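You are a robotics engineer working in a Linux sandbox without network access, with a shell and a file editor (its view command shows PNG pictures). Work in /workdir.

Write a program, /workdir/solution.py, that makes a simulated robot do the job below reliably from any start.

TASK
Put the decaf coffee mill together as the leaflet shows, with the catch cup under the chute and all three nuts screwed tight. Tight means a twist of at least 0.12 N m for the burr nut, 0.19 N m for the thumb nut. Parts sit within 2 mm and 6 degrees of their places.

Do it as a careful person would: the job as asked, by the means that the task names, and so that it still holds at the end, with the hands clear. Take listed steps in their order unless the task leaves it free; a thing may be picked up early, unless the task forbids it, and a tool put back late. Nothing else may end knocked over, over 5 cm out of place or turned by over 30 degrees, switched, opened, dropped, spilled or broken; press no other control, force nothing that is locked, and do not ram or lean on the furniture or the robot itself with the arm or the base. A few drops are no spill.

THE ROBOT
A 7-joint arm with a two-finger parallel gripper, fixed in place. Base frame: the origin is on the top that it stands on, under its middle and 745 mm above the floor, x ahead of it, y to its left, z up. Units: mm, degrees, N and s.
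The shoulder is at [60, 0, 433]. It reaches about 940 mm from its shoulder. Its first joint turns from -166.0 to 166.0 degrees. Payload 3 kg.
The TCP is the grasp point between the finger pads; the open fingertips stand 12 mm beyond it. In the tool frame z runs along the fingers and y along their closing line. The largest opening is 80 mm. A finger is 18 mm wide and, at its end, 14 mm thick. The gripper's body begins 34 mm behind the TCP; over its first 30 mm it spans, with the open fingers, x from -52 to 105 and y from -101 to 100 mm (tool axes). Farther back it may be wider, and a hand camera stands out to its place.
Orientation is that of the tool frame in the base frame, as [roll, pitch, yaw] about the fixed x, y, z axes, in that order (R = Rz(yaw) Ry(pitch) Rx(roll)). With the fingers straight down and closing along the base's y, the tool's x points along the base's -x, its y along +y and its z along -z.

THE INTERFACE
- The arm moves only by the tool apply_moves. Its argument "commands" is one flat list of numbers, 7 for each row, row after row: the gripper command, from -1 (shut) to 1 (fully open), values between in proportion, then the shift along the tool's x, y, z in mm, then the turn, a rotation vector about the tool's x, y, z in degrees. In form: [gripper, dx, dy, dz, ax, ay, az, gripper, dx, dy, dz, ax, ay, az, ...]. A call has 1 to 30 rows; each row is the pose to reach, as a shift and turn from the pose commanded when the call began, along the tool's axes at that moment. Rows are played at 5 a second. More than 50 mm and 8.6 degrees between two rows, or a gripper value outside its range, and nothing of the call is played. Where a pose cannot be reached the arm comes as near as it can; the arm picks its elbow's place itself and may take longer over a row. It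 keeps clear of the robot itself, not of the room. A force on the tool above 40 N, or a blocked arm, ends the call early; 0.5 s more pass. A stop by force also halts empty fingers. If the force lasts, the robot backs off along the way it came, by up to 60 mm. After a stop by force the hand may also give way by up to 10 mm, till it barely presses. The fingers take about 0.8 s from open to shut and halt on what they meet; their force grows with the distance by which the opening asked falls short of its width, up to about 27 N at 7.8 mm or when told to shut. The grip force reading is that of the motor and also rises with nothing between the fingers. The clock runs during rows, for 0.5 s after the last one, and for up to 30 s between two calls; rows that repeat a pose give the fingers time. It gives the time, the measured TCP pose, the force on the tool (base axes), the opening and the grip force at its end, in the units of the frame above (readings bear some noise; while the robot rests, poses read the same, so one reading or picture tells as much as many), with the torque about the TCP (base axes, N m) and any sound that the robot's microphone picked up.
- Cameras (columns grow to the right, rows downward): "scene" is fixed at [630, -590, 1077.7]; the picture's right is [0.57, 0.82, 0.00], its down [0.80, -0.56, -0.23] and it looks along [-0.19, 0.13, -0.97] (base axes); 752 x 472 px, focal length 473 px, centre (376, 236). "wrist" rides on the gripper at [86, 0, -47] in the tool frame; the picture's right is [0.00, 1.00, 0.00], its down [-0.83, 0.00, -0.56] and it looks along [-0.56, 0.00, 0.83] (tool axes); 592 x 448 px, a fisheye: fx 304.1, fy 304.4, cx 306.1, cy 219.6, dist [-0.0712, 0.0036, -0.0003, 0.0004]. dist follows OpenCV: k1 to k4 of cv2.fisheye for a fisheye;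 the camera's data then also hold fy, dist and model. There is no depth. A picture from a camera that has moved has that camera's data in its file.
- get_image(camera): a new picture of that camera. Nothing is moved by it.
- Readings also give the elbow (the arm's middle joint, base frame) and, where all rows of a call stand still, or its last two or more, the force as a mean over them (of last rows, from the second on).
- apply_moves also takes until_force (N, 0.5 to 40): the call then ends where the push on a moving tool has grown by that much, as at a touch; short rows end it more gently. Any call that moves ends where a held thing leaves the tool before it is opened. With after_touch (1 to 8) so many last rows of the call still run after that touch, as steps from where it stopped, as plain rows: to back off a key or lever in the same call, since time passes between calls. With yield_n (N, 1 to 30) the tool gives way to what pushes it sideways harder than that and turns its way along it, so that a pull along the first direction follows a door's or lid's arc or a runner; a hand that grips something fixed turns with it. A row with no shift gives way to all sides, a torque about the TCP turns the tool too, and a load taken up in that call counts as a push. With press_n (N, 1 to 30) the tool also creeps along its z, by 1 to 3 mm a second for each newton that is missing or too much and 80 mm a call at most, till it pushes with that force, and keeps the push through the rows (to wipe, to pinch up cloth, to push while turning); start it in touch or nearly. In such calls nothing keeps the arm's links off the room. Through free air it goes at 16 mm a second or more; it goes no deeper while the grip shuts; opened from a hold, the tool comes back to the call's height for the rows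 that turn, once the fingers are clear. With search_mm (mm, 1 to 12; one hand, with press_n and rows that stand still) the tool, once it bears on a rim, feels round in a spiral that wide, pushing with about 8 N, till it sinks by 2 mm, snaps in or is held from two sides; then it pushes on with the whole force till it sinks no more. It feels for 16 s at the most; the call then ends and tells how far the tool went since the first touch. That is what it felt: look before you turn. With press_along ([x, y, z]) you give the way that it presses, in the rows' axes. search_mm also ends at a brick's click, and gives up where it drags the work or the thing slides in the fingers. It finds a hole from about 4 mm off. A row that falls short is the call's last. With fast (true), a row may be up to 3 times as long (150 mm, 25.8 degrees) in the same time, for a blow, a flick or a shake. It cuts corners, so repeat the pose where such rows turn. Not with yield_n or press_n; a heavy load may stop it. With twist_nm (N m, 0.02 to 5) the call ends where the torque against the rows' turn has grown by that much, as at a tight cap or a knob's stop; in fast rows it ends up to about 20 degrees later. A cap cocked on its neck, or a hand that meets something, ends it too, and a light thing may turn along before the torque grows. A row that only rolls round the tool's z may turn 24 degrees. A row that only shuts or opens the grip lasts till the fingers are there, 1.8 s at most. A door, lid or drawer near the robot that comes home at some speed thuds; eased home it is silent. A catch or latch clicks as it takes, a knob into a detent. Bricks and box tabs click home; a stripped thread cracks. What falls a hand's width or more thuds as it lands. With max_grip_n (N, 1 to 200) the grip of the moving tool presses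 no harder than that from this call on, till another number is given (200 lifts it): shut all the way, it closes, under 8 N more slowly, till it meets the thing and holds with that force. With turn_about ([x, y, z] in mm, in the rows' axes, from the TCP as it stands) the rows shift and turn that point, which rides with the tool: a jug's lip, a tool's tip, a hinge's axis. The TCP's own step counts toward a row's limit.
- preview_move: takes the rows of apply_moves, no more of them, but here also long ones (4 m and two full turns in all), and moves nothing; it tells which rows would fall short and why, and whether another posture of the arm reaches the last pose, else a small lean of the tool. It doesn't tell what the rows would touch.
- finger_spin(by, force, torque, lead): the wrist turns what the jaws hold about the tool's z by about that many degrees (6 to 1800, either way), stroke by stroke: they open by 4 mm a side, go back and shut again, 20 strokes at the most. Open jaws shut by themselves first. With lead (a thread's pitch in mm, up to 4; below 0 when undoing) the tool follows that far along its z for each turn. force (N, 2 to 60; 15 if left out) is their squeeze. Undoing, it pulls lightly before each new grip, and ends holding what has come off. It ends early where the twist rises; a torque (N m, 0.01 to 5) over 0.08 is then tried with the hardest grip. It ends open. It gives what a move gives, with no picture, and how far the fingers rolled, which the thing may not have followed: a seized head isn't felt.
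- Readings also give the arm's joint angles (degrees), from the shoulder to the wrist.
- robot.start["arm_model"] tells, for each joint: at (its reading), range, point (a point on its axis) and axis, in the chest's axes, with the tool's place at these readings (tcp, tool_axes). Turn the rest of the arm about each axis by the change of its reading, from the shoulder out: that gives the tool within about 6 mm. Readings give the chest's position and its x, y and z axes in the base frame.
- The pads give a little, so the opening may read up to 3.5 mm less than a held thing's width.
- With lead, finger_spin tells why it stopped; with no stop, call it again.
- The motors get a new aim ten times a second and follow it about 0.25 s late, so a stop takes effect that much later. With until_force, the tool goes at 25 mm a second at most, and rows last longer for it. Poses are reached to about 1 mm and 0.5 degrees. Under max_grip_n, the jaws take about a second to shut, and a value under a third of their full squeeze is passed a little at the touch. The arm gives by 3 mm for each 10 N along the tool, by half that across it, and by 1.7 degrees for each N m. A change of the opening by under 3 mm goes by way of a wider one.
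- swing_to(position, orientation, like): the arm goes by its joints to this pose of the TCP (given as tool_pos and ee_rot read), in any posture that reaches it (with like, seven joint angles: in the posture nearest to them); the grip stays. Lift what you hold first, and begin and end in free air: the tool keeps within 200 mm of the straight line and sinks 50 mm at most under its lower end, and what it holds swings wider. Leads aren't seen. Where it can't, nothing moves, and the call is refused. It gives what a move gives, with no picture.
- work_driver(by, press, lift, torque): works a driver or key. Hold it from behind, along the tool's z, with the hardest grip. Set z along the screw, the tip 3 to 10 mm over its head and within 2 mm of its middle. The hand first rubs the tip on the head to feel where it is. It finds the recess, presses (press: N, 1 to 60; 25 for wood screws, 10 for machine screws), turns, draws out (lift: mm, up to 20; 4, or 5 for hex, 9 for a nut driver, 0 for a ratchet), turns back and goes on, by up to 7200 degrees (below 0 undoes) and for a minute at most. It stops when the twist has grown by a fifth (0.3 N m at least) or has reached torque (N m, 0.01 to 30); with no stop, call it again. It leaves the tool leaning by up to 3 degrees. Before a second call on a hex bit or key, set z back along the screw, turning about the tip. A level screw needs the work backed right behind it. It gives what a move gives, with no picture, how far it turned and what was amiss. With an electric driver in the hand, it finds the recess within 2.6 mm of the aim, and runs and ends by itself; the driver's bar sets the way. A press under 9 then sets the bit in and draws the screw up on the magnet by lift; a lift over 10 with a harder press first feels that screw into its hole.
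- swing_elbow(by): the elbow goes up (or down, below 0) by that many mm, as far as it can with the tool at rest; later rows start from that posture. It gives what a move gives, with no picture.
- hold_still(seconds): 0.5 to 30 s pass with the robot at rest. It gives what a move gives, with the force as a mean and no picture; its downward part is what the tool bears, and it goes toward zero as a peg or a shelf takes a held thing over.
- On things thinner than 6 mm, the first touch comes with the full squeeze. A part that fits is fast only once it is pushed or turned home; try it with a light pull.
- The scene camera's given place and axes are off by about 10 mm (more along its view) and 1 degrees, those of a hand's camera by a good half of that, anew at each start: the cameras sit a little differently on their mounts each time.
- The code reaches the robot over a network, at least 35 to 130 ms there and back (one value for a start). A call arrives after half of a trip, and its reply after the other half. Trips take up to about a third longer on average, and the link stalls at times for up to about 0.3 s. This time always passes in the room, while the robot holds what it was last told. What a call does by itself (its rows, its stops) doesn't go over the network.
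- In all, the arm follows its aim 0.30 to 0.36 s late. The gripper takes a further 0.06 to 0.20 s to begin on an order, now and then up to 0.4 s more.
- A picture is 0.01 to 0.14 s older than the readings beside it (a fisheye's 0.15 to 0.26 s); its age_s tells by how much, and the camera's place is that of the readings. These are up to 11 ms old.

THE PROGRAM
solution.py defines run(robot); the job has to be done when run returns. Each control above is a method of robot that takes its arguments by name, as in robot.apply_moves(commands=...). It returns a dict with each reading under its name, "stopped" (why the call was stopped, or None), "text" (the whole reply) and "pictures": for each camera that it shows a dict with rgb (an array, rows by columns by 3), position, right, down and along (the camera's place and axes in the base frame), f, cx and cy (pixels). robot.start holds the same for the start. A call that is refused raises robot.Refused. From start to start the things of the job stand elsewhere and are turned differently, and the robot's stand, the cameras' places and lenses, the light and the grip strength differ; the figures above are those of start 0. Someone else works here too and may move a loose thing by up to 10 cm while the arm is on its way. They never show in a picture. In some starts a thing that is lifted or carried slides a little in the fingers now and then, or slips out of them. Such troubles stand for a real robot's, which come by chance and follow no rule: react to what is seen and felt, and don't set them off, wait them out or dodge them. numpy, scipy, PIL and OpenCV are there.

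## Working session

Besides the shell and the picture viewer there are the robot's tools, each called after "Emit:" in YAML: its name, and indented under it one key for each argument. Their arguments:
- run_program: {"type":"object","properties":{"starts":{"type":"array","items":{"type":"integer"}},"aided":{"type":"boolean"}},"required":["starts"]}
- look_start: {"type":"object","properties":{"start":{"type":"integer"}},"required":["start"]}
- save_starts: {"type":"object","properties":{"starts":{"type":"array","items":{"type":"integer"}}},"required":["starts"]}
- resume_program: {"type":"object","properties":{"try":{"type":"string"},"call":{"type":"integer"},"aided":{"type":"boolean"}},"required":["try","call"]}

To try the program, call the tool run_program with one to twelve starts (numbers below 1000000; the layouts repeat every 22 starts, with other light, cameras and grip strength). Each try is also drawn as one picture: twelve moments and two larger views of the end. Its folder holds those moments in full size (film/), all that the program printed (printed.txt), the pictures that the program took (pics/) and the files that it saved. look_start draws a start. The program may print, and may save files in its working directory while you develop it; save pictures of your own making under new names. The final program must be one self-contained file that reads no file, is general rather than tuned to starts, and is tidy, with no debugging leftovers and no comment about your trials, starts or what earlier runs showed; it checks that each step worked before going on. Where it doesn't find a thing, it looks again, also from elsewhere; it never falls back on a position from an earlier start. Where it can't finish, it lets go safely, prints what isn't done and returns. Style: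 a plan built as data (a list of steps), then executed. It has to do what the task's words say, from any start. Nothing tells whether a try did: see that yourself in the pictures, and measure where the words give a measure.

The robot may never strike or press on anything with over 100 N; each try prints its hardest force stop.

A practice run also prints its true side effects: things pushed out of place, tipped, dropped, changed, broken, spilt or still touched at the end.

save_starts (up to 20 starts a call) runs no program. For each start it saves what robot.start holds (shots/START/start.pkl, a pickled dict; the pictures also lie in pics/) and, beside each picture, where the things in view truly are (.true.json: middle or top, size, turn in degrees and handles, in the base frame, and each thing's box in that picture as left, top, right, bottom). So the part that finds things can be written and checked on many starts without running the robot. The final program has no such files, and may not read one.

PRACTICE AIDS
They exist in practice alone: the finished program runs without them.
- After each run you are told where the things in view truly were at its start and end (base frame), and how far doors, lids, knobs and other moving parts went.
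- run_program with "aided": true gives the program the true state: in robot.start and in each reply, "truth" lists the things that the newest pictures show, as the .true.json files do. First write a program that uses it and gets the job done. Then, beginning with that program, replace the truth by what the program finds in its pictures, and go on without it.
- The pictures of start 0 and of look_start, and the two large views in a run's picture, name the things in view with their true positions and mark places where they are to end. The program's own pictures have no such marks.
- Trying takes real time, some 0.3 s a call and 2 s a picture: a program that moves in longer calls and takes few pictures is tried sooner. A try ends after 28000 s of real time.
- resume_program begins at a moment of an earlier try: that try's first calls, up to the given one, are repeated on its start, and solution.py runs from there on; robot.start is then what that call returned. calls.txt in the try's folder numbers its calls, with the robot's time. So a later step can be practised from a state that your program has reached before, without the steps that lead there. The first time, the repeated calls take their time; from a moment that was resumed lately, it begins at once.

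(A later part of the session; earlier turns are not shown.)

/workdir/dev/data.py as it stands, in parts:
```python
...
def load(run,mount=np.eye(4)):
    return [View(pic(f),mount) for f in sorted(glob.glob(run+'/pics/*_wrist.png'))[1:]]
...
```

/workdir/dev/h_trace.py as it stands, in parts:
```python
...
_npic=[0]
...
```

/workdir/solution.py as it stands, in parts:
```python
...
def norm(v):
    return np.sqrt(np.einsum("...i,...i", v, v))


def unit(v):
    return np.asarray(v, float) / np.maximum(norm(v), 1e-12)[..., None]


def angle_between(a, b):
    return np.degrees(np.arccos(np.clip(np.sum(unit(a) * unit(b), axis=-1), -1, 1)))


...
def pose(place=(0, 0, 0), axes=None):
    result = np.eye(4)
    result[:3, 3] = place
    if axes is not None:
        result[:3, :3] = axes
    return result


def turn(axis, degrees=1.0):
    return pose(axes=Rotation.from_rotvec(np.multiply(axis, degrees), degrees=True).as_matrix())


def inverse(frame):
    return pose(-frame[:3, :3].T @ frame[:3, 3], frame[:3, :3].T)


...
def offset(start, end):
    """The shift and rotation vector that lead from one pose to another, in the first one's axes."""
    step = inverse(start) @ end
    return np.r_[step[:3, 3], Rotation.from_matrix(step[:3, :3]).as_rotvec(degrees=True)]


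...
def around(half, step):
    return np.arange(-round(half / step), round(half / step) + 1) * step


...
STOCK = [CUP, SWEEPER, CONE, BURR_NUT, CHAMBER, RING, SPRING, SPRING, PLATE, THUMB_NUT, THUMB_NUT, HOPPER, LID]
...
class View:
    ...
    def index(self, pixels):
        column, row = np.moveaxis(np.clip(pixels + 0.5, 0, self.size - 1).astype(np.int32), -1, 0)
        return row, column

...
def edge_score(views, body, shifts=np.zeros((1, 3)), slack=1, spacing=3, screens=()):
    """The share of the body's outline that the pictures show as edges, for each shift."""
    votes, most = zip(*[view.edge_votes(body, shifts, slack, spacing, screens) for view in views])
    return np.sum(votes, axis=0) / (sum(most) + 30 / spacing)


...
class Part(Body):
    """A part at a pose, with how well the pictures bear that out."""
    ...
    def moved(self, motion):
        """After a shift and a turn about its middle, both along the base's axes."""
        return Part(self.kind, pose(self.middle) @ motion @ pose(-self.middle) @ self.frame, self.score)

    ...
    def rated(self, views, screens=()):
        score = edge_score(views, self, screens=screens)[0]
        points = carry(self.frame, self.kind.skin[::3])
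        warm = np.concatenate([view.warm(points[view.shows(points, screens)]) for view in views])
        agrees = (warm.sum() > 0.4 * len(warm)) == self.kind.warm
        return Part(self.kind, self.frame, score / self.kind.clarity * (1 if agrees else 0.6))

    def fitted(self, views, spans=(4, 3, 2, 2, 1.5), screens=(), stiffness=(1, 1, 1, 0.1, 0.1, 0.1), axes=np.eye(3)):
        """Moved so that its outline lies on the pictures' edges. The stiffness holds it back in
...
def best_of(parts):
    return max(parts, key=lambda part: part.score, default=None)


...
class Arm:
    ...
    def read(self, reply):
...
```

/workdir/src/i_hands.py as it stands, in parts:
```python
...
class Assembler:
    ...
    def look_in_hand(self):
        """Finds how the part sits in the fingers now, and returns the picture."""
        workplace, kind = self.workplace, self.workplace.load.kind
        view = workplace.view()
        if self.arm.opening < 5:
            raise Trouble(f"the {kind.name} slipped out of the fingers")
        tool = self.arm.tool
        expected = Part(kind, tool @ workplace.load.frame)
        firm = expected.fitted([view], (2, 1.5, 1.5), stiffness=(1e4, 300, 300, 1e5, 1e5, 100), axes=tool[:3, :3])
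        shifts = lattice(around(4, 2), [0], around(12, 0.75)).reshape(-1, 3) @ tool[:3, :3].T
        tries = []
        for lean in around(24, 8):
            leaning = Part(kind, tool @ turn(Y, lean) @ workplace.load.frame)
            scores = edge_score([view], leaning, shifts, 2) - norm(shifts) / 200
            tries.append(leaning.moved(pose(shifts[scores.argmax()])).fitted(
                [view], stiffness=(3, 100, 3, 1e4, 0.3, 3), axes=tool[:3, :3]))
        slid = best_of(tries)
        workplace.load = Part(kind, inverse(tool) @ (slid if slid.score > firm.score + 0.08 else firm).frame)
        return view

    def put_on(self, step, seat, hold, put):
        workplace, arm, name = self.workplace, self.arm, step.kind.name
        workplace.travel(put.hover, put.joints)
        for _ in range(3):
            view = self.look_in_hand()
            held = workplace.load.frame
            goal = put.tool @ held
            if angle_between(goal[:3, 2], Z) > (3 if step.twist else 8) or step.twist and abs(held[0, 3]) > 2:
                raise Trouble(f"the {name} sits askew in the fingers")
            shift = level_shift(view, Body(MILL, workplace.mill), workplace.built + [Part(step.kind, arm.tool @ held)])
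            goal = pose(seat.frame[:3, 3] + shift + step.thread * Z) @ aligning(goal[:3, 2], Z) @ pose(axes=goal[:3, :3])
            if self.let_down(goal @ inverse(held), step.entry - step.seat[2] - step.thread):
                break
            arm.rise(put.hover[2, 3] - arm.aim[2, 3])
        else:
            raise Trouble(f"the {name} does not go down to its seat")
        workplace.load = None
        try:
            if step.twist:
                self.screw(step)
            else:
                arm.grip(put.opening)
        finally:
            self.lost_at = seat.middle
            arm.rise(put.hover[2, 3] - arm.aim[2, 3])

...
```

```bash
cd /workdir; for f in build.py data.py h_log.py h_trace.py h_known.py h_quick.py g1.py g2.py lg.sh; do echo "#### $f"; cat dev/$f; done
```

```text
#### build.py
import glob,sys
src=''.join(open(f).read() for f in sorted(glob.glob('/workdir/src/*.py')))
open('/workdir/dev/mill.py','w').write(src)
for h in sys.argv[1:]: src+='\n\n'+open(f'/workdir/dev/{h}.py').read()
open('/workdir/solution.py','w').write(src)
#### data.py
import os; os.environ["OMP_NUM_THREADS"]=os.environ["OPENBLAS_NUM_THREADS"]="1"
import sys; sys.path.insert(0,'/workdir/dev')
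from mill import *
import pickle,time,json,glob,os
from PIL import Image
from tile import tile
np.set_printoptions(precision=2,suppress=True,linewidth=170)
def pic(f):
    p=json.load(open(f[:-4]+'.json')); p['rgb']=np.array(Image.open(f).convert('RGB')); return p
def load(run,mount=np.eye(4)):
    return [View(pic(f),mount) for f in sorted(glob.glob(run+'/pics/*_wrist.png'))[1:]]
def truth(s):
    T={}
    for f in glob.glob(f'/workdir/shots/{s%22}/pics/*.true.json'):
        for t in json.load(open(f))['things']: T[(t['name'],tuple(t['centre']))]=t
    return list(T.values())
MILLS={0:(276,-375,90),10:(460,1,135)}
def tmill(s):
    m=[(*t['centre'][:2],t['yaw']) for t in truth(s) if t['name']=='mill base'] or [MILLS[s%22]]
    return pose((*m[0][:2],0))@turn(Z,m[0][2])@pose((0,31,0))
def over(v,bodies,centre=None,half=60,out=300,gain=1.0,spacing=3,label=''):
    c=v.project(bodies[0].middle if centre is None else centre); sc=out/(2*half)
    A=np.array([[sc,0,(half-c[0])*sc],[0,sc,(half-c[1])*sc]])
    im=cv2.warpAffine(v.rgb,A,(out,out),flags=cv2.INTER_CUBIC); im=(255*(im/255.)**(1/gain)).astype(np.uint8)
    for b,col in zip(bodies,[(0,255,0),(255,0,255),(255,255,0),(0,255,255)]*9):
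        for q in v.trace(b,spacing)[1]@A[:,:2].T+A[:,2]: cv2.circle(im,(int(round(q[0])),int(round(q[1]))),1 if out>250 else 0,col,-1)
    cv2.putText(im,label,(3,13),0,0.42,(255,255,0),1)
    return im
RUNS={int(r.split('start')[1]):r for r in sorted(glob.glob('/workdir/runs/00[789]_*')+glob.glob('/workdir/runs/011_*')) if os.path.exists(r+'/survey.pkl')}
def scene(s):
    r=RUNS[s]; d=pickle.load(open(r+'/survey.pkl','rb')); M=d['mill']
    fixed=[Body(ROBOT_TRUNK),Body(ROBOT_PLATE),Body(BOARD,M),Body(PEGS+RESTS,M),Body(MILL+SWITCH,M),Body(LEAFLET_STAND,d['leaflet'])]
    return load(r,d['mount']),M,fixed
def table_body(vs,M):
    sc,e=best_standing(vs,[Box((-500,0,-1),(500,1,0))],M@pose((0,-300,0)),[0],around(70,1),[0],1,8)
    return Body([Box((-900,0,-30),(900,800,0))],e),sc
def true_parts(s):
    import re
    return [t for t in truth(s) if t['name'] in [k.name for k in STOCK]]
def centre(p): return carry(p.frame,(p.kind.skin.min(0)+p.kind.skin.max(0))/2)
def places(vs,M,fixed):
    tb=find_table(vs,M); ey=into(M,tb.frame[:3,3])[1]
    return raised_places(vs,M,((-500,ey,6),(500,260,96)),tb,[Body(BOARD+PEGS+RESTS+MILL[:2],M)],[fixed[0],fixed[1],fixed[5],Body(MILL[2:]+SWITCH,M)])
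class Fake:
    def __init__(s,k): s.start=pickle.load(open(f'/workdir/shots/{k}/start.pkl','rb'))
def world(s):
    d=pickle.load(open(RUNS[s]+'/survey.pkl','rb')); M=d['mill']; W=Workplace(Fake(s)); W.mill=M; W.unseen=95
    W.fixed+=[Body(BOARD,M),Body(PEGS+RESTS,M),Body(MILL+SWITCH,M),Body(LEAFLET_STAND,d['leaflet'])]
    W.loose=[Part(STOCK[x[1]],x[2]) for x in pickle.load(open('/workdir/v/gt.pkl','rb')) if x[0]==s]
    return W
#### h_log.py
import pickle, time, json
np.set_printoptions(precision=2, suppress=True, linewidth=170)
_call=Arm.call
_STD=('time_s','tool_pos','ee_rot','contact_force','wrist_torque','gripper_','joint angles','elbow','chest','joints allow','stops so','mean force')
def _logged(self,control,aim,**a):
    try: _call(self,control,aim,**a)
    except Trouble as e:
        print('   !!',e,np.round(a.get('position',0)),np.round(a.get('like',0))); raise
    extra=' | '.join(l for l in self.text.split('\n') if not l.startswith(_STD)).replace("the force on the tool changed by as much as was asked; the commanded pose now lies on the row's line, as far along as the tool got","TOUCH")
    opt={k:v for k,v in a.items() if k not in('commands','position','orientation','like','seconds')}
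    dq=f" dq={np.abs(self.joints-a['like']).max():.0f} q={self.joints.round().astype(int)}" if 'like' in a else ''
    if control!='hold_still' or extra:
        print(f"   [{self.text.split()[1]}] {control[:5]} p={self.tool[:3,3]} e={(self.tool[:3,3]-aim[:3,3]).round(1)} tilt={angle_between(self.tool[:3,2],-Z):.1f} w={self.opening} F={self.force} Tz={self.torque[2]}{dq} {opt or ''} {extra}")
Arm.call=_logged
def true_mill(robot,T=None):
    for t in T or robot.get_image(camera='wrist').get('truth') or []:
        if t['name']=='mill base': return pose((*t['centre'][:2],0))@turn(Z,t['yaw'])@pose((0,31,0))
import builtins
_logf=open('log.txt','w',buffering=1)
def print(*a,**k): builtins.print(*a,**k,file=_logf)
def say(*a): builtins.print(*a); print(*a)
#### h_trace.py
_truth=[]
_pic=Arm.picture
_npic=[0]
def _picture(self,camera='wrist'):
    self.call("hold_still", self.aim, seconds=0.5); r=self.robot.get_image(camera=camera)
    _truth[:]=r.get('truth') or []; _npic[0]+=1
    return r['pictures'][camera]
Arm.picture=_picture
def _c(p): return carry(p.frame,(p.kind.skin.min(0)+p.kind.skin.max(0))/2)
def _vs(p):
    if p is None: return 'None'
    o=f'{p.kind.name} {_c(p).round(1)} tilt {p.tilt:.1f} sc {p.score:.2f} pic{_npic[0]}'
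    T=[t for t in _truth if t['name']==p.kind.name]
    if T:
        t=min(T,key=lambda t:norm(t['centre']-_c(p))); o+=f" TRUE d={(t['centre']-_c(p)).round(1)} tilt {t['tilt']}"
    return o
def _wrap(cls,name,after=None,before=None):
    f=getattr(cls,name)
    def g(self,*a,**k):
        b=before(self,*a) if before else None; t=time.process_time()
        r=f(self,*a,**k)
        if after: print(f' {name} ({time.process_time()-t:.0f}s):',after(self,r,b,*a))
        return r
    setattr(cls,name,g)
def _lean(T): return int(round(90-angle_between(T[:3,0],Z)))
def _plan(s,r,b,*a):
    if r is None: return None
    h,p,q=r[-3:]; return f'hold lean {h.lean} at {h.tool[:3,3]} c{h.cost:.1f} pick lean {_lean(p.tool)} c{p.cost:.1f} o{p.opening} put lean {_lean(q.tool)} c{q.cost:.1f}'
def _inhand(s,r,b):
    l=s.workplace.load; p=Part(l.kind,s.arm.tool@l.frame).rated([r])
    return f'moved {(l.middle-b.middle).round(1)} turned {offset(pose(axes=b.frame[:3,:3].T),pose(axes=l.frame[:3,:3].T))[3:].round(1)} '+_vs(p)
_wrap(Finder,'examine',lambda s,r,b,p:_vs(r))
_wrap(Finder,'search',lambda s,r,b,*a:[(p.kind.name,round(p.score,2),round(p.tilt)) for p in s.workplace.loose if p not in b]+['missing',[k.name for k in s.missing()]],lambda s,*a:list(s.workplace.loose))
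_wrap(Planner,'direct',_plan); _wrap(Planner,'by_parking',_plan)
_wrap(Assembler,'look_in_hand',_inhand,lambda s:s.workplace.load)
_states=[]
def _begin(s,st):
    W=s.workplace; print('==',st.words,f'cpu {time.process_time():.0f}')
    _states.append(dict(t=s.arm.text.split()[1],mill=W.mill,mount=W.mount,leaflet=W.fixed[4].frame,table=s.finder.table.frame,loose=[(STOCK.index(p.kind),p.frame,p.score) for p in W.loose],n=len(W.built),joints=s.arm.joints,tool=s.arm.tool))
    pickle.dump(_states,open('states.pkl','wb'))
_wrap(Assembler,'carry_out',None,_begin)
_fit=Part.fitted
def _fitted(self,*a,**k):
    r=_fit(self,*a,**k)
    import sys
    if sys._getframe(1).f_code.co_name in('check','take'): print('  ',sys._getframe(1).f_code.co_name,(r.middle-self.middle).round(1),'z',r.frame[2,3].round(1),_vs(r))
    return r
Part.fitted=_fitted
_p0=print
def print(*a,**k):
    if a and a[0] in('Trying again:','Stopped:','Not done:'): builtins.print(*a)
    _p0(*a,**k)
#### h_known.py
import os,glob
def known(robot):
    s=int(os.getcwd().split('start')[1].split('_')[0])
    r=[r for r in sorted(glob.glob(f'/workdir/runs/0[01]*_start{s}')) if os.path.exists(r+'/survey.pkl')][-1]
    d=pickle.load(open(r+'/survey.pkl','rb')); M=d['mill']; W=Workplace(robot); W.mill=M; W.mount=d['mount']; W.unseen=95
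    W.fixed+=[Body(BOARD,M),Body(PEGS+RESTS,M),Body(MILL+SWITCH,M),Body(LEAFLET_STAND,d['leaflet'])]
    W.loose=[Part(STOCK[x[1]],x[2],1.0) for x in pickle.load(open('/workdir/v/gt.pkl','rb')) if x[0]==s]
    return W
#### h_quick.py
def _stock(self):
    W=known(self.workplace.arm.robot); w=self.workplace
    w.mill,w.mount,w.unseen,w.fixed,w.loose=W.mill,W.mount,W.unseen,W.fixed,W.loose
    self.table=Body([Box((-900,0,-30),(900,800,0))],w.mill@pose((0,-270,0)))
Finder.take_stock=_stock
#### g1.py
from data import *
from multiprocessing import Pool
def lean(T): return int(round(90-angle_between(T[:3,0],Z)))
def go(W,a,load=None):
    W.load=load; r=W.route(a.hover,a.joints,22); r2=r or W.route(a.hover,a.joints,11); W.arm.tool,W.arm.joints=a.hover,a.joints
    return '' if r else ' tight' if r2 else ' NOROUTE'
def f(s):
    W=world(s); P=Planner(W); out=f'{s}:'; t0=time.process_time()
    for st in PLAN:
        part=[p for p in W.loose if p.kind is st.kind][0]; seat=Part(st.kind,W.mill@pose(st.seat)); t=time.process_time(); o=''; tilt=part.tilt
        for _ in range(4):
            r=P.direct(part,seat,st.entry-st.seat[2]+18,st.twist>0); d=bool(r)
            r=r or P.by_parking(part)
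            if not r: o+=' NONE'; break
            h,a,b=r; W.arm.opening=a.opening; o+=go(W,a); W.loose.remove(part); o+=go(W,b,Part(st.kind,inverse(h.tool)))
            c=h.cost+a.cost+b.cost
            if d:
                if c>float(sys.argv[2]) or o: o+=f' h{h.lean}/{h.cost:.1f} pick{lean(a.tool)}/{a.cost:.1f} put{lean(b.tool)}/{b.cost:.1f}'+f' j5={a.joints[4]:.0f},{b.joints[4]:.0f}'*int(max(abs(a.joints[4]),abs(b.joints[4]))>60)
                break
            p=Part(st.kind,b.tool@inverse(h.tool)); rest=st.kind.comes_to_rest(p.tilt); o+=f' park({lean(a.tool)}/{a.cost:.1f},{lean(b.tool)})->{p.tilt:.0f}/{rest}'
            p=p.moved(turn(unit(np.cross(Z,p.frame[:3,2])),rest-p.tilt)); part=p.moved(pose((12-lowest(p.frame[None],p.kind.hull)[0])*Z)); W.loose.append(part)
        W.built.append(seat); t=time.process_time()-t
        if o or t>15: out+=f' [{st.kind.name} {tilt:.0f}{o} {t:.0f}s]'
    print(out,f'{time.process_time()-t0:.0f}s',flush=True)
if __name__=='__main__':
    t=time.time(); print([len(holds(k)) for k in dict.fromkeys(STOCK)],time.time()-t)
    with Pool(2) as p: p.map(f,eval(sys.argv[1]),1)
#### g2.py
from data import *
from collections import Counter
def setup(s,k,idx=0):
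    W=world(s); P=Planner(W); st=PLAN[k]
    for t in PLAN[:k]:
        if t.kind is not st.kind: W.loose.remove([p for p in W.loose if p.kind is t.kind][0])
        W.built.append(Part(t.kind,W.mill@pose(t.seat)))
    return W,P,st,[p for p in W.loose if p.kind is st.kind][idx],Part(st.kind,W.mill@pose(st.seat))
def name(W,b):
    return b.kind.name if isinstance(b,Part) else 'table' if b is W.table else 'trunk' if b is W.trunk else ['rplate','board','pegs','mill','leaflet'][W.fixed.index(b)]
def why(s,k,put,idx=0,maxn=400):
    W,P,st,part,seat=setup(s,k,idx); fr=likenesses(seat if put else part); res={}
    print(s,st.kind.name,'put' if put else 'pick',part.middle,into(W.mill,part.middle),round(part.tilt))
    hs=[h for h in holds(st.kind) if awkwardness(fr@h.tool).min()<np.inf and (not put or h.coaxial or not st.twist)]
    hs=hs[::max(1,len(hs)//maxn)]
    for h in hs:
        c=res.setdefault(15*round(h.lean/15),Counter()); tools=fr@h.tool; tools=tools[awkwardness(tools)<np.inf]; balls=hand_balls(h.width+5,12); free=[]
        for t in tools:
            hit=[b for b in W.obstacles([part]) if clearance([b],t,*balls,1)<=0]
            if W.table in hit or W.fixed[1] in hit: continue
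            if hit: c['+'.join(name(W,b)[:6] for b in hit)]+=1
            else: free.append(t)
        if free:
            q,ok=W.kinematics.solve(free); c['ik']+=int((~ok).sum())
            for qq in q[ok]: c['armgap' if W.arm_gap(qq)<3 else 'OK']+=1
    for l in sorted(res):
        if res[l]: print('  ',l,' '.join(f'{k}:{v}' for k,v in res[l].most_common(6) if v))
if __name__=='__main__':
    for a in eval(sys.argv[1]): why(*a)
#### lg.sh
#!/bin/bash
# brief log: lg.sh run [pattern-from]
grep -v "^   \[" $1/log.txt | grep -v "^Done" | sed 's/  */ /g; s/\[ /[/g' | cut -c1-${2:-150}
```

```bash
cd /workdir; python3 - <<'EOF'
import re
p='src/i_hands.py'; s=open(p).read()
a=s.index("        tool = self.arm.tool\n        expected = Part(kind, tool @ workplace.load.frame)")
b=s.index("    def put_on(")
s=s[:a]+'''        tool = self.arm.tool
        level = unit(np.cross(Z, tool[:3, 1]))
        axes = np.array([level, tool[:3, 1], np.cross(level, tool[:3, 1])]).T
        firm = Part(kind, tool @ workplace.load.frame).fitted([view], (2, 1.5, 1.5), (), (1e4, 300, 300, 1e5, 1e5, 30), axes)
        shifts, tries = np.arange(-1.5, 14, 0.75)[:, None] * axes[:, 2], [firm]
        for lean in around(24, 6):
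            slid = Part(kind, tool @ turn(Y, lean) @ workplace.load.frame)
            slid = slid.moved(pose(shifts[np.argmax(edge_score([view], slid, shifts, 2) - norm(shifts) / 200)]))
            slid = slid.fitted([view], stiffness=(100, 300, 3, 1e4, 3, 10), axes=axes)
            slid.score -= (0.06 + angle_between(slid.frame[:3, 2], firm.frame[:3, 2]) / 200) / kind.clarity
            if norm(offset(firm.frame, slid.frame)[:5]) > 1.5:
                tries.append(slid)
        workplace.load = Part(kind, inverse(tool) @ best_of(tries).frame)
        return view

'''+s[b:]
open(p,'w').write(s)
p='dev/h_trace.py'; s=open(p).read()
s=s.replace("""    l=s.workplace.load; p=Part(l.kind,s.arm.tool@l.frame).rated([r])
""","""    l=s.workplace.load; p=Part(l.kind,s.arm.tool@l.frame).rated([r])
    _hands.append(dict(pic=_npic[0],kind=STOCK.index(l.kind),before=b.frame,after=l.frame,tool=s.arm.tool,mount=s.workplace.mount,opening=s.arm.opening,truth=[t for t in _truth if t['name']==l.kind.name])); pickle.dump(_hands,open('hands.pkl','wb'))
""").replace("_npic=[0]\n","_npic=[0]; _hands=[]\n")
open(p,'w').write(s)
EOF
python3 dev/build.py h_log h_trace h_known h_quick && python3 -c "import ast;ast.parse(open('solution.py').read())"; ls runs | tail -5; ls start0/pics v | head -50
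```

```text
013_start14
014_start14
015_start9
016_start14
016_start9
start0/pics:
000_scene.json
000_scene.png
000_wrist.json
000_wrist.png

v:
a.png
b.png
found0.pkl
found1.pkl
found10.pkl
found11.pkl
found12.pkl
found13.pkl
found14.pkl
found15.pkl
found16.pkl
found17.pkl
found18.pkl
found19.pkl
found2.pkl
found20.pkl
found21.pkl
found3.pkl
found4.pkl
found5.pkl
found6.pkl
found7.pkl
found8.pkl
found9.pkl
gt.pkl
par0.pkl
par1.pkl
sc0.png
sc1.png
sc2.png
sc3.png
```

Emit:
run_program:
  starts: [9,14,2]
  aided: true

```text
start 9: the program ran to its end; ended at 1356 s after 451 calls; force stops 0; side effects: none; picture: runs/017_start9/film.png
truly, at the start (base frame, mm): catch cup middle [589.0, -292.0, 43.0], turned 145.0 degrees; sweeper wheel middle [526.0, 126.0, 20.0], turned 147.0 degrees; cone burr middle [670.0, -18.0, 22.0], turned 121.0 degrees; burr chamber middle [657.0, -222.0, 28.0], turned 52.0 degrees; ring burr middle [813.0, -245.0, 13.0], turned 150.0 degrees; bridge plate middle [315.0, 18.0, 28.0], turned 135.0 degrees; spring middle [586.0, -46.0, 35.0], turned 172.0 degrees; spring middle [342.0, -122.0, 23.0], turned 137.0 degrees; hopper middle [430.0, 150.0, 52.0], turned 63.0 degrees; hopper lid middle [288.0, 231.0, 28.0], turned 47.0 degrees; burr nut middle [753.0, -100.0, 20.0], turned -129.0 degrees; thumb nut middle [484.0, -202.0, 19.0], turned -66.0 degrees; thumb nut middle [487.0, 196.0, 7.0], turned -135.0 degrees; mill base middle [460.0, -70.0, 100.0], turned 135.0 degrees; blue parts board middle [488.0, -42.0, 14.0], turned 135.0 degrees
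truly, at the end (base frame, mm): catch cup middle [489.0, -42.0, 58.0], turned -155.0 degrees; burr chamber middle [451.0, -80.0, 136.0], turned 135.0 degrees; ring burr middle [439.0, -92.0, 155.0], turned -5.0 degrees; bridge plate middle [438.0, -91.0, 170.0], turned 135.0 degrees; hopper middle [439.0, -92.0, 206.0], turned -72.0 degrees; hopper lid middle [438.0, -92.0, 254.0], turned -13.0 degrees; thumb nut middle [469.0, -123.0, 181.0], turned 41.0 degrees; thumb nut middle [407.0, -61.0, 181.0], turned 68.0 degrees; mill base middle [460.0, -70.0, 100.0], turned 135.0 degrees; blue parts board middle [488.0, -42.0, 14.0], turned 135.0 degrees

start 14: the program ran to its end; ended at 609 s after 252 calls; force stops 0; side effects: mill spring2 is still touched; picture: runs/017_start14/film.png
truly, at the start (base frame, mm): catch cup middle [404.0, -744.0, 43.0], turned 161.0 degrees; sweeper wheel middle [408.0, -537.0, 20.0], turned 144.0 degrees; cone burr middle [217.0, -732.0, 22.0], turned -81.0 degrees; burr chamber middle [301.0, -683.0, 28.0], turned -109.0 degrees; ring burr middle [175.0, -660.0, 23.0], turned 115.0 degrees; bridge plate middle [185.0, -260.0, 28.0], turned 90.0 degrees; spring middle [370.0, -262.0, 35.0], turned 63.0 degrees; spring middle [249.0, -54.0, 23.0], turned -56.0 degrees; hopper middle [263.0, -296.0, 52.0], turned 94.0 degrees; hopper lid middle [399.0, -115.0, 28.0], turned 44.0 degrees; burr nut middle [428.0, -379.0, 8.0], turned -144.0 degrees; thumb nut middle [357.0, -379.0, 19.0], turned -133.0 degrees; thumb nut middle [90.0, -298.0, 7.0], turned -22.0 degrees; mill base middle [226.0, -425.0, 100.0], turned 90.0 degrees; blue parts board middle [265.0, -425.0, 14.0], turned 90.0 degrees
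truly, at the end (base frame, mm): catch cup middle [268.0, -426.0, 58.0], turned 27.0 degrees; cone burr middle [195.0, -425.0, 152.0], turned 23.0 degrees; burr chamber middle [212.0, -425.0, 136.0], turned 90.0 degrees; ring burr middle [195.0, -425.0, 155.0], turned 100.0 degrees; bridge plate middle [185.0, -260.0, 28.0], turned 90.0 degrees; spring middle [195.0, -469.0, 143.0], turned -73.0 degrees; spring middle [516.0, -304.0, 627.0], turned -113.0 degrees; hopper middle [263.0, -296.0, 52.0], turned 94.0 degrees; hopper lid middle [399.0, -115.0, 28.0], turned 44.0 degrees; burr nut middle [195.0, -425.0, 170.0], turned -67.0 degrees; thumb nut middle [357.0, -379.0, 19.0], turned -133.0 degrees; thumb nut middle [90.0, -298.0, 7.0], turned -22.0 degrees
Trying again: there is no free way for the arm
Stopped: there is no free way for the arm
Not done: slide a spring onto the right post
Not done: slide the bridge plate onto both posts
Not done: screw a thumb nut onto the left post
Not done: screw a thumb nut onto the right post
Not done: set the hopper into the bridge plate
Not done: put the lid on the hopper

start 2: the program ran to its end; ended at 1816 s after 625 calls; force stops 0; side effects: none; picture: runs/017_start2/film.png
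truly, at the start (base frame, mm): catch cup middle [588.0, -238.0, 43.0], turned 70.0 degrees; sweeper wheel middle [397.0, -126.0, 20.0], turned 135.0 degrees; cone burr middle [586.0, -9.0, 22.0], turned -112.0 degrees; burr chamber middle [679.0, -48.0, 28.0], turned 61.0 degrees; ring burr middle [475.0, -156.0, 23.0], turned 85.0 degrees; bridge plate middle [244.0, 88.0, 28.0], turned 135.0 degrees; spring middle [218.0, 238.0, 35.0], turned 179.0 degrees; spring middle [278.0, 346.0, 35.0], turned 124.0 degrees; hopper middle [360.0, 145.0, 52.0], turned -105.0 degrees; hopper lid middle [206.0, 329.0, 24.0], turned 44.0 degrees; burr nut middle [462.0, 108.0, 20.0], turned -173.0 degrees; thumb nut middle [544.0, 55.0, 19.0], turned 72.0 degrees; thumb nut middle [447.0, 177.0, 19.0], turned 39.0 degrees; mill base middle [390.0, 1.0, 100.0], turned 135.0 degrees; blue parts board middle [417.0, 28.0, 14.0], turned 135.0 degrees
truly, at the end (base frame, mm): catch cup middle [418.0, 30.0, 58.0], turned 148.0 degrees; burr chamber middle [380.0, -9.0, 136.0], turned 135.0 degrees; ring burr middle [368.0, -21.0, 155.0], turned 100.0 degrees; bridge plate middle [369.0, -21.0, 170.0], turned -45.0 degrees; hopper middle [368.0, -21.0, 206.0], turned -145.0 degrees; hopper lid middle [368.0, -21.0, 254.0], turned 89.0 degrees; thumb nut middle [399.0, -52.0, 181.0], turned -149.0 degrees; thumb nut middle [337.0, 10.0, 181.0], turned 73.0 degrees; mill base middle [390.0, 1.0, 100.0], turned 135.0 degrees; blue parts board middle [417.0, 28.0, 14.0], turned 135.0 degrees
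Trying again: there is no free way for the arm
Trying again: there is no free way for the arm
Trying again: there is no free way for the arm
Trying again: there is no free way for the arm
Trying again: there is no free way for the arm
```

```bash
cd /workdir; dev/lg.sh runs/017_start9 170 | sed -n '/right post/,$p' | head -70; grep -n "finge" runs/017_start9/log.txt | sed 's/  */ /g' | cut -c1-330
```

```text
== slide a spring onto the right post cpu 62
 examine (21s): spring [341.6 -122. 23. ] tilt 0.0 sc 1.08 pic52 TRUE d=[0.4 0. 0. ] tilt 0
 direct (4s): hold lean -5 at [0.26 0. 39.49] c0.7 pick lean -5 c0.5 o30.8 put lean -5 c0.4
 take [0.1 -0.1 -0. ] z -0.0 spring [341.6 -122.1 23. ] tilt 0.0 sc 1.26 pic53 TRUE d=[0.4 0.1 0. ] tilt 0
 look_in_hand (0s): moved [-0. -0. -0.] turned [-0. 0. -0.] spring [341.6 -122.4 68.1] tilt 0.0 sc 1.20 pic54 TRUE d=[0.4 0.4 -0.1] tilt 0
 look_in_hand (0s): moved [0. 0. 0.] turned [0. 0. 0.] spring [408. -61.1 227.6] tilt 0.4 sc 1.28 pic55 TRUE d=[-1. 0.1 0.4] tilt 0
 check [-0.1 -0.1 0.1] z 120.1 spring [407.4 -60.7 143.1] tilt 0.1 sc 1.26 pic56 TRUE d=[-0.4 -0.3 -0.1] tilt 0
== slide the bridge plate onto both posts cpu 98
 examine (2s): bridge plate [315.1 18.1 27.9] tilt 0.0 sc 1.05 pic59 TRUE d=[-0.1 -0.1 0.1] tilt 0
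 direct (3s): hold lean 5 at [-0.26 0. 7.49] c1.0 pick lean 5 c0.1 o72 put lean 5 c0.2
 take [-0.1 -0.5 -0. ] z 24.0 bridge plate [315. 17.6 27.9] tilt 0.0 sc 1.05 pic60 TRUE d=[-0. 0.4 0.1] tilt 0
 look_in_hand (0s): moved [0. 0.1 -0.1] turned [0. -0. -0.1] bridge plate [315.1 17.9 72.4] tilt 0.0 sc 1.01 pic61 TRUE d=[-0.1 0.1 -0.4] tilt 0
 !! swing_to was refused: it found no way there; nothing moved [438. -92. 212.] [-14. 2. 0. 155. 6. 28. 26.]
 look_in_hand (0s): moved [-0. 0. -0.] turned [0. -0. -0.] bridge plate [438.9 -91.7 209.2] tilt 0.2 sc 1.03 pic62 TRUE d=[-0.9 -0.3 -0.2] tilt 0
 check [-0.7 -0.3 0.8] z 165.8 bridge plate [437.8 -92. 169.7] tilt 0.1 sc 1.02 pic63 TRUE d=[-0.8 0. 0.3] tilt 0
== screw a thumb nut onto the left post cpu 107
 examine (2s): thumb nut [483.8 -202.1 19. ] tilt 0.0 sc 1.09 pic66 TRUE d=[0.2 0.1 0. ] tilt 0
 direct (3s): None
 by_parking (4s): hold lean 10 at [-0.52 0. 15.95] c0.9 pick lean 10 c0.3 o41.7 put lean 10 c0.1
 take [-0. -0.1 -0. ] z 12.0 thumb nut [483.8 -202.1 19. ] tilt 0.0 sc 1.02 pic67 TRUE d=[0.2 0.1 0. ] tilt 0
 look_in_hand (0s): moved [-0. -0.1 0. ] turned [0. -0. -0.] thumb nut [483.3 -201.6 63.7] tilt 0.0 sc 0.90 pic68 TRUE d=[-0.3 -0.4 0.3] tilt 0
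 look_in_hand (0s): moved [-0. -0. 0.] turned [-0. -0. 0.] thumb nut [686.5 -183.5 63.5] tilt 0.1 sc 1.02 pic69 TRUE d=[-0.5 -0.5 0.5] tilt 0
 examine (1s): thumb nut [686. -183.9 19. ] tilt 0.0 sc 1.06 pic72 TRUE d=[-0. -0.1 0. ] tilt 0
 direct (2s): hold lean 0 at [0. 0. 16.] c0.9 pick lean 0 c0.0 o41.7 put lean 0 c0.3
 take [-0.3 0.4 -0. ] z 12.0 thumb nut [685.7 -183.5 19. ] tilt 0.0 sc 1.05 pic73 TRUE d=[0.3 -0.5 0. ] tilt 0
 look_in_hand (0s): moved [0. -0. 0.1] turned [0. 0. -0.] thumb nut [685. -183.9 64.8] tilt 0.0 sc 0.91 pic74 TRUE d=[0. -0.1 0.2] tilt 0
 look_in_hand (0s): moved [-0. 0. 0.] turned [-0. -0. 0.] thumb nut [470.3 -123.6 212.3] tilt 0.2 sc 0.97 pic75 TRUE d=[-0.3 -0.4 -0.3] tilt 0
 check [-0.1 -0.3 0.2] z 173.2 thumb nut [469.6 -123.2 180.2] tilt 0.1 sc 1.05 pic76 TRUE d=[-0.6 0.2 0.8] tilt 0
== screw a thumb nut onto the right post cpu 121
 examine (1s): thumb nut [487.3 196.3 7. ] tilt 0.0 sc 1.03 pic79 TRUE d=[-0.3 -0.3 0. ] tilt 0
 direct (1s): None
 by_parking (3s): hold lean -15 at [0.78 0. 15.9 ] c0.9 pick lean -15 c0.9 o41.7 put lean -15 c0.1
 take [0. -0.1 -0. ] z -0.0 thumb nut [487.3 196.2 7. ] tilt 0.0 sc 0.81 pic80 TRUE d=[-0.3 -0.2 0. ] tilt 0
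 look_in_hand (0s): moved [0. 0. 0.] turned [-0. -0. 0.] thumb nut [487.4 196.9 52.1] tilt 0.0 sc 0.77 pic81 TRUE d=[0.6 -0.9 -0.1] tilt 0
 look_in_hand (0s): moved [0. 0. 0.] turned [0. -0. 0.] thumb nut [629.3 -240. 64.5] tilt 0.3 sc 0.89 pic82 TRUE d=[-0.3 -1. 0.5] tilt 0
 examine (2s): thumb nut [629.5 -240.7 19. ] tilt 0.0 sc 1.04 pic85 TRUE d=[-0.5 -0.3 0. ] tilt 0
 direct (2s): hold lean 0 at [0. 0. 16.] c0.9 pick lean 0 c0.0 o41.7 put lean 0 c0.4
 take [-0. 0.4 -0. ] z 12.0 thumb nut [629.4 -240.3 19. ] tilt 0.0 sc 1.00 pic86 TRUE d=[-0.4 -0.7 0. ] tilt 0
 look_in_hand (0s): moved [0. -0. 0.1] turned [0. 0. 0.] thumb nut [629.4 -239.8 63.5] tilt 0.0 sc 0.95 pic87 TRUE d=[0.6 -1.2 -0.5] tilt 0
 look_in_hand (0s): moved [-0. -0. 0.] turned [0. -0. -0.] thumb nut [408.2 -60.4 211.4] tilt 0.2 sc 0.95 pic88 TRUE d=[-0.2 -0.6 -0.4] tilt 0
 check [0.1 -0. -0.4] z 173.6 thumb nut [407.5 -60.7 180.6] tilt 0.2 sc 0.95 pic89 TRUE d=[-0.5 -0.3 0.4] tilt 0
== set the hopper into the bridge plate cpu 134
 examine (4s): hopper [430.2 151.1 51.9] tilt 1.9 sc 1.12 pic92 TRUE d=[-0.2 -0.1 0.1] tilt 2
 direct (0s): hold lean 0 at [0. 0. 54.5] c0.7 pick lean 2 c0.0 o76 put lean 0 c0.0
 take [0.1 0. -0. ] z 12.5 hopper [430.2 151.1 51.9] tilt 1.9 sc 1.04 pic93 TRUE d=[-0.2 -0.1 0.1] tilt 2
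 look_in_hand (0s): moved [0. -0. -0.1] turned [-0. -0. 0.] hopper [429.6 150.7 97.2] tilt 1.9 sc 1.15 pic94 TRUE d=[0.4 0.3 -0.2] tilt 2
 look_in_hand (0s): moved [-0. 0. 0.] turned [-0. 0. 0.] hopper [438.2 -91.4 245.5] tilt 0.2 sc 1.11 pic95 TRUE d=[-0.2 -0.6 0.5] tilt 0
 check [0.2 -0.6 -0.8] z 166.5 hopper [438.7 -92.3 205.9] tilt 0.3 sc 1.12 pic96 TRUE d=[0.3 0.3 0.1] tilt 0
== put the lid on the hopper cpu 140
 examine (2s): hopper lid [288. 231.6 27.5] tilt 0.0 sc 0.99 pic99 TRUE d=[-0. -0.6 0.5] tilt 0
 direct (2s): hold lean 0 at [0. 0. 28.5] c0.9 pick lean 0 c0.0 o33.6 put lean 0 c0.0
 take [-0.2 -0.3 -0. ] z 12.0 hopper lid [287.8 231.4 27.5] tilt 0.0 sc 0.85 pic100 TRUE d=[0.2 -0.4 0.5] tilt 0
 look_in_hand (0s): moved [-0. -0. -0.2] turned [-0. -0. -0.] hopper lid [287.4 231.1 72.8] tilt 0.0 sc 0.87 pic101 TRUE d=[-0.4 -0.1 -0.8] tilt 0
 look_in_hand (0s): moved [0. 0. 0.1] turned [-0. 0. 0.] hopper lid [438.4 -91.8 281.3] tilt 0.1 sc 0.93 pic102 TRUE d=[-0.4 -0.2 -0.3] tilt 0
 check [-0.2 -0.4 -0.2] z 239.0 hopper lid [438.3 -92.1 254.5] tilt 0.3 sc 0.86 pic103 TRUE d=[-0.3 0.1 -0.5] tilt 0
89: [268.4] finge p=[439.4 -91.72 180.1 ] e=[439.4 -91.7 180.1] tilt=0.4 w=34.2 F=[-0.3 -0.1 0.4] Tz=-0.03 {'by': 900, 'lead': 1.25, 'torque': 0.2} fingers rolled: 900.0 | strokes: 7
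90: [332.6] finge p=[438. -91.72 177.9 ] e=[438. -91.7 177.9] tilt=0.6 w=33.9 F=[ 0. -0.2 0.6] Tz=-0.02 {'by': 900, 'lead': 1.25, 'torque': 0.2} fingers rolled: 900.0 | strokes: 7
91: [372.5] finge p=[438.8 -92.12 176.2 ] e=[438.8 -92.1 176.2] tilt=1.0 w=33.0 F=[ 1.1 0.7 -0.1] Tz=-0.01 {'by': 900, 'lead': 1.25, 'torque': 0.2} fingers rolled: 402.0 | strokes: 5 | stopped: the twist at the wrist rose to the torque asked for
261: [848.9] finge p=[ 469.98 -123.19 192.88] e=[ 470. -123.2 192.9] tilt=0.9 w=39.6 F=[0. 0.1 0. ] Tz=-0.01 {'by': 900, 'lead': 1.25, 'torque': 0.27} fingers rolled: 900.0 | strokes: 7
262: [913.4] finge p=[ 469.98 -122.99 189.28] e=[ 470. -123. 189.3] tilt=1.5 w=40.7 F=[-0.6 -0.8 0. ] Tz=0.02 {'by': 900, 'lead': 1.25, 'torque': 0.27} fingers rolled: 900.0 | strokes: 7
263: [982.5] finge p=[ 469.58 -123.29 188.48] e=[ 469.6 -123.3 188.5] tilt=1.4 w=40.7 F=[ 0.3 -0.8 0.6] Tz=-0.02 {'by': 900, 'lead': 1.25, 'torque': 0.27} fingers rolled: 900.0 | strokes: 7
264: [1013.7] finge p=[ 469.68 -122.89 189.58] e=[ 469.7 -122.9 189.6] tilt=1.5 w=40.5 F=[ 1.1 -0.1 0. ] Tz=0.01 {'by': 900, 'lead': 1.25, 'torque': 0.27} fingers rolled: 194.0 | strokes: 4 | stopped: the twist at the wrist rose to the torque asked for
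308: [1156.3] finge p=[407.49 -60.55 193.82] e=[407.5 -60.6 193.8] tilt=0.5 w=40.3 F=[ 0.5 0.2 -0.3] Tz=0.01 {'by': 900, 'lead': 1.25, 'torque': 0.27} fingers rolled: 900.0 | strokes: 6
309: [1221.1] finge p=[407.79 -60.55 189.92] e=[407.8 -60.6 189.9] tilt=0.1 w=39.4 F=[-0.7 0.4 -0.7] Tz=0.01 {'by': 900, 'lead': 1.25, 'torque': 0.27} fingers rolled: 900.0 | strokes: 6
310: [1258.5] finge p=[407.69 -60.75 188.32] e=[407.7 -60.8 188.3] tilt=0.5 w=38.2 F=[-0.6 -0.8 0. ] Tz=0.02 {'by': 900, 'lead': 1.25, 'torque': 0.27} fingers rolled: 345.0 | strokes: 4 | stopped: the twist at the wrist rose to the torque asked for
```

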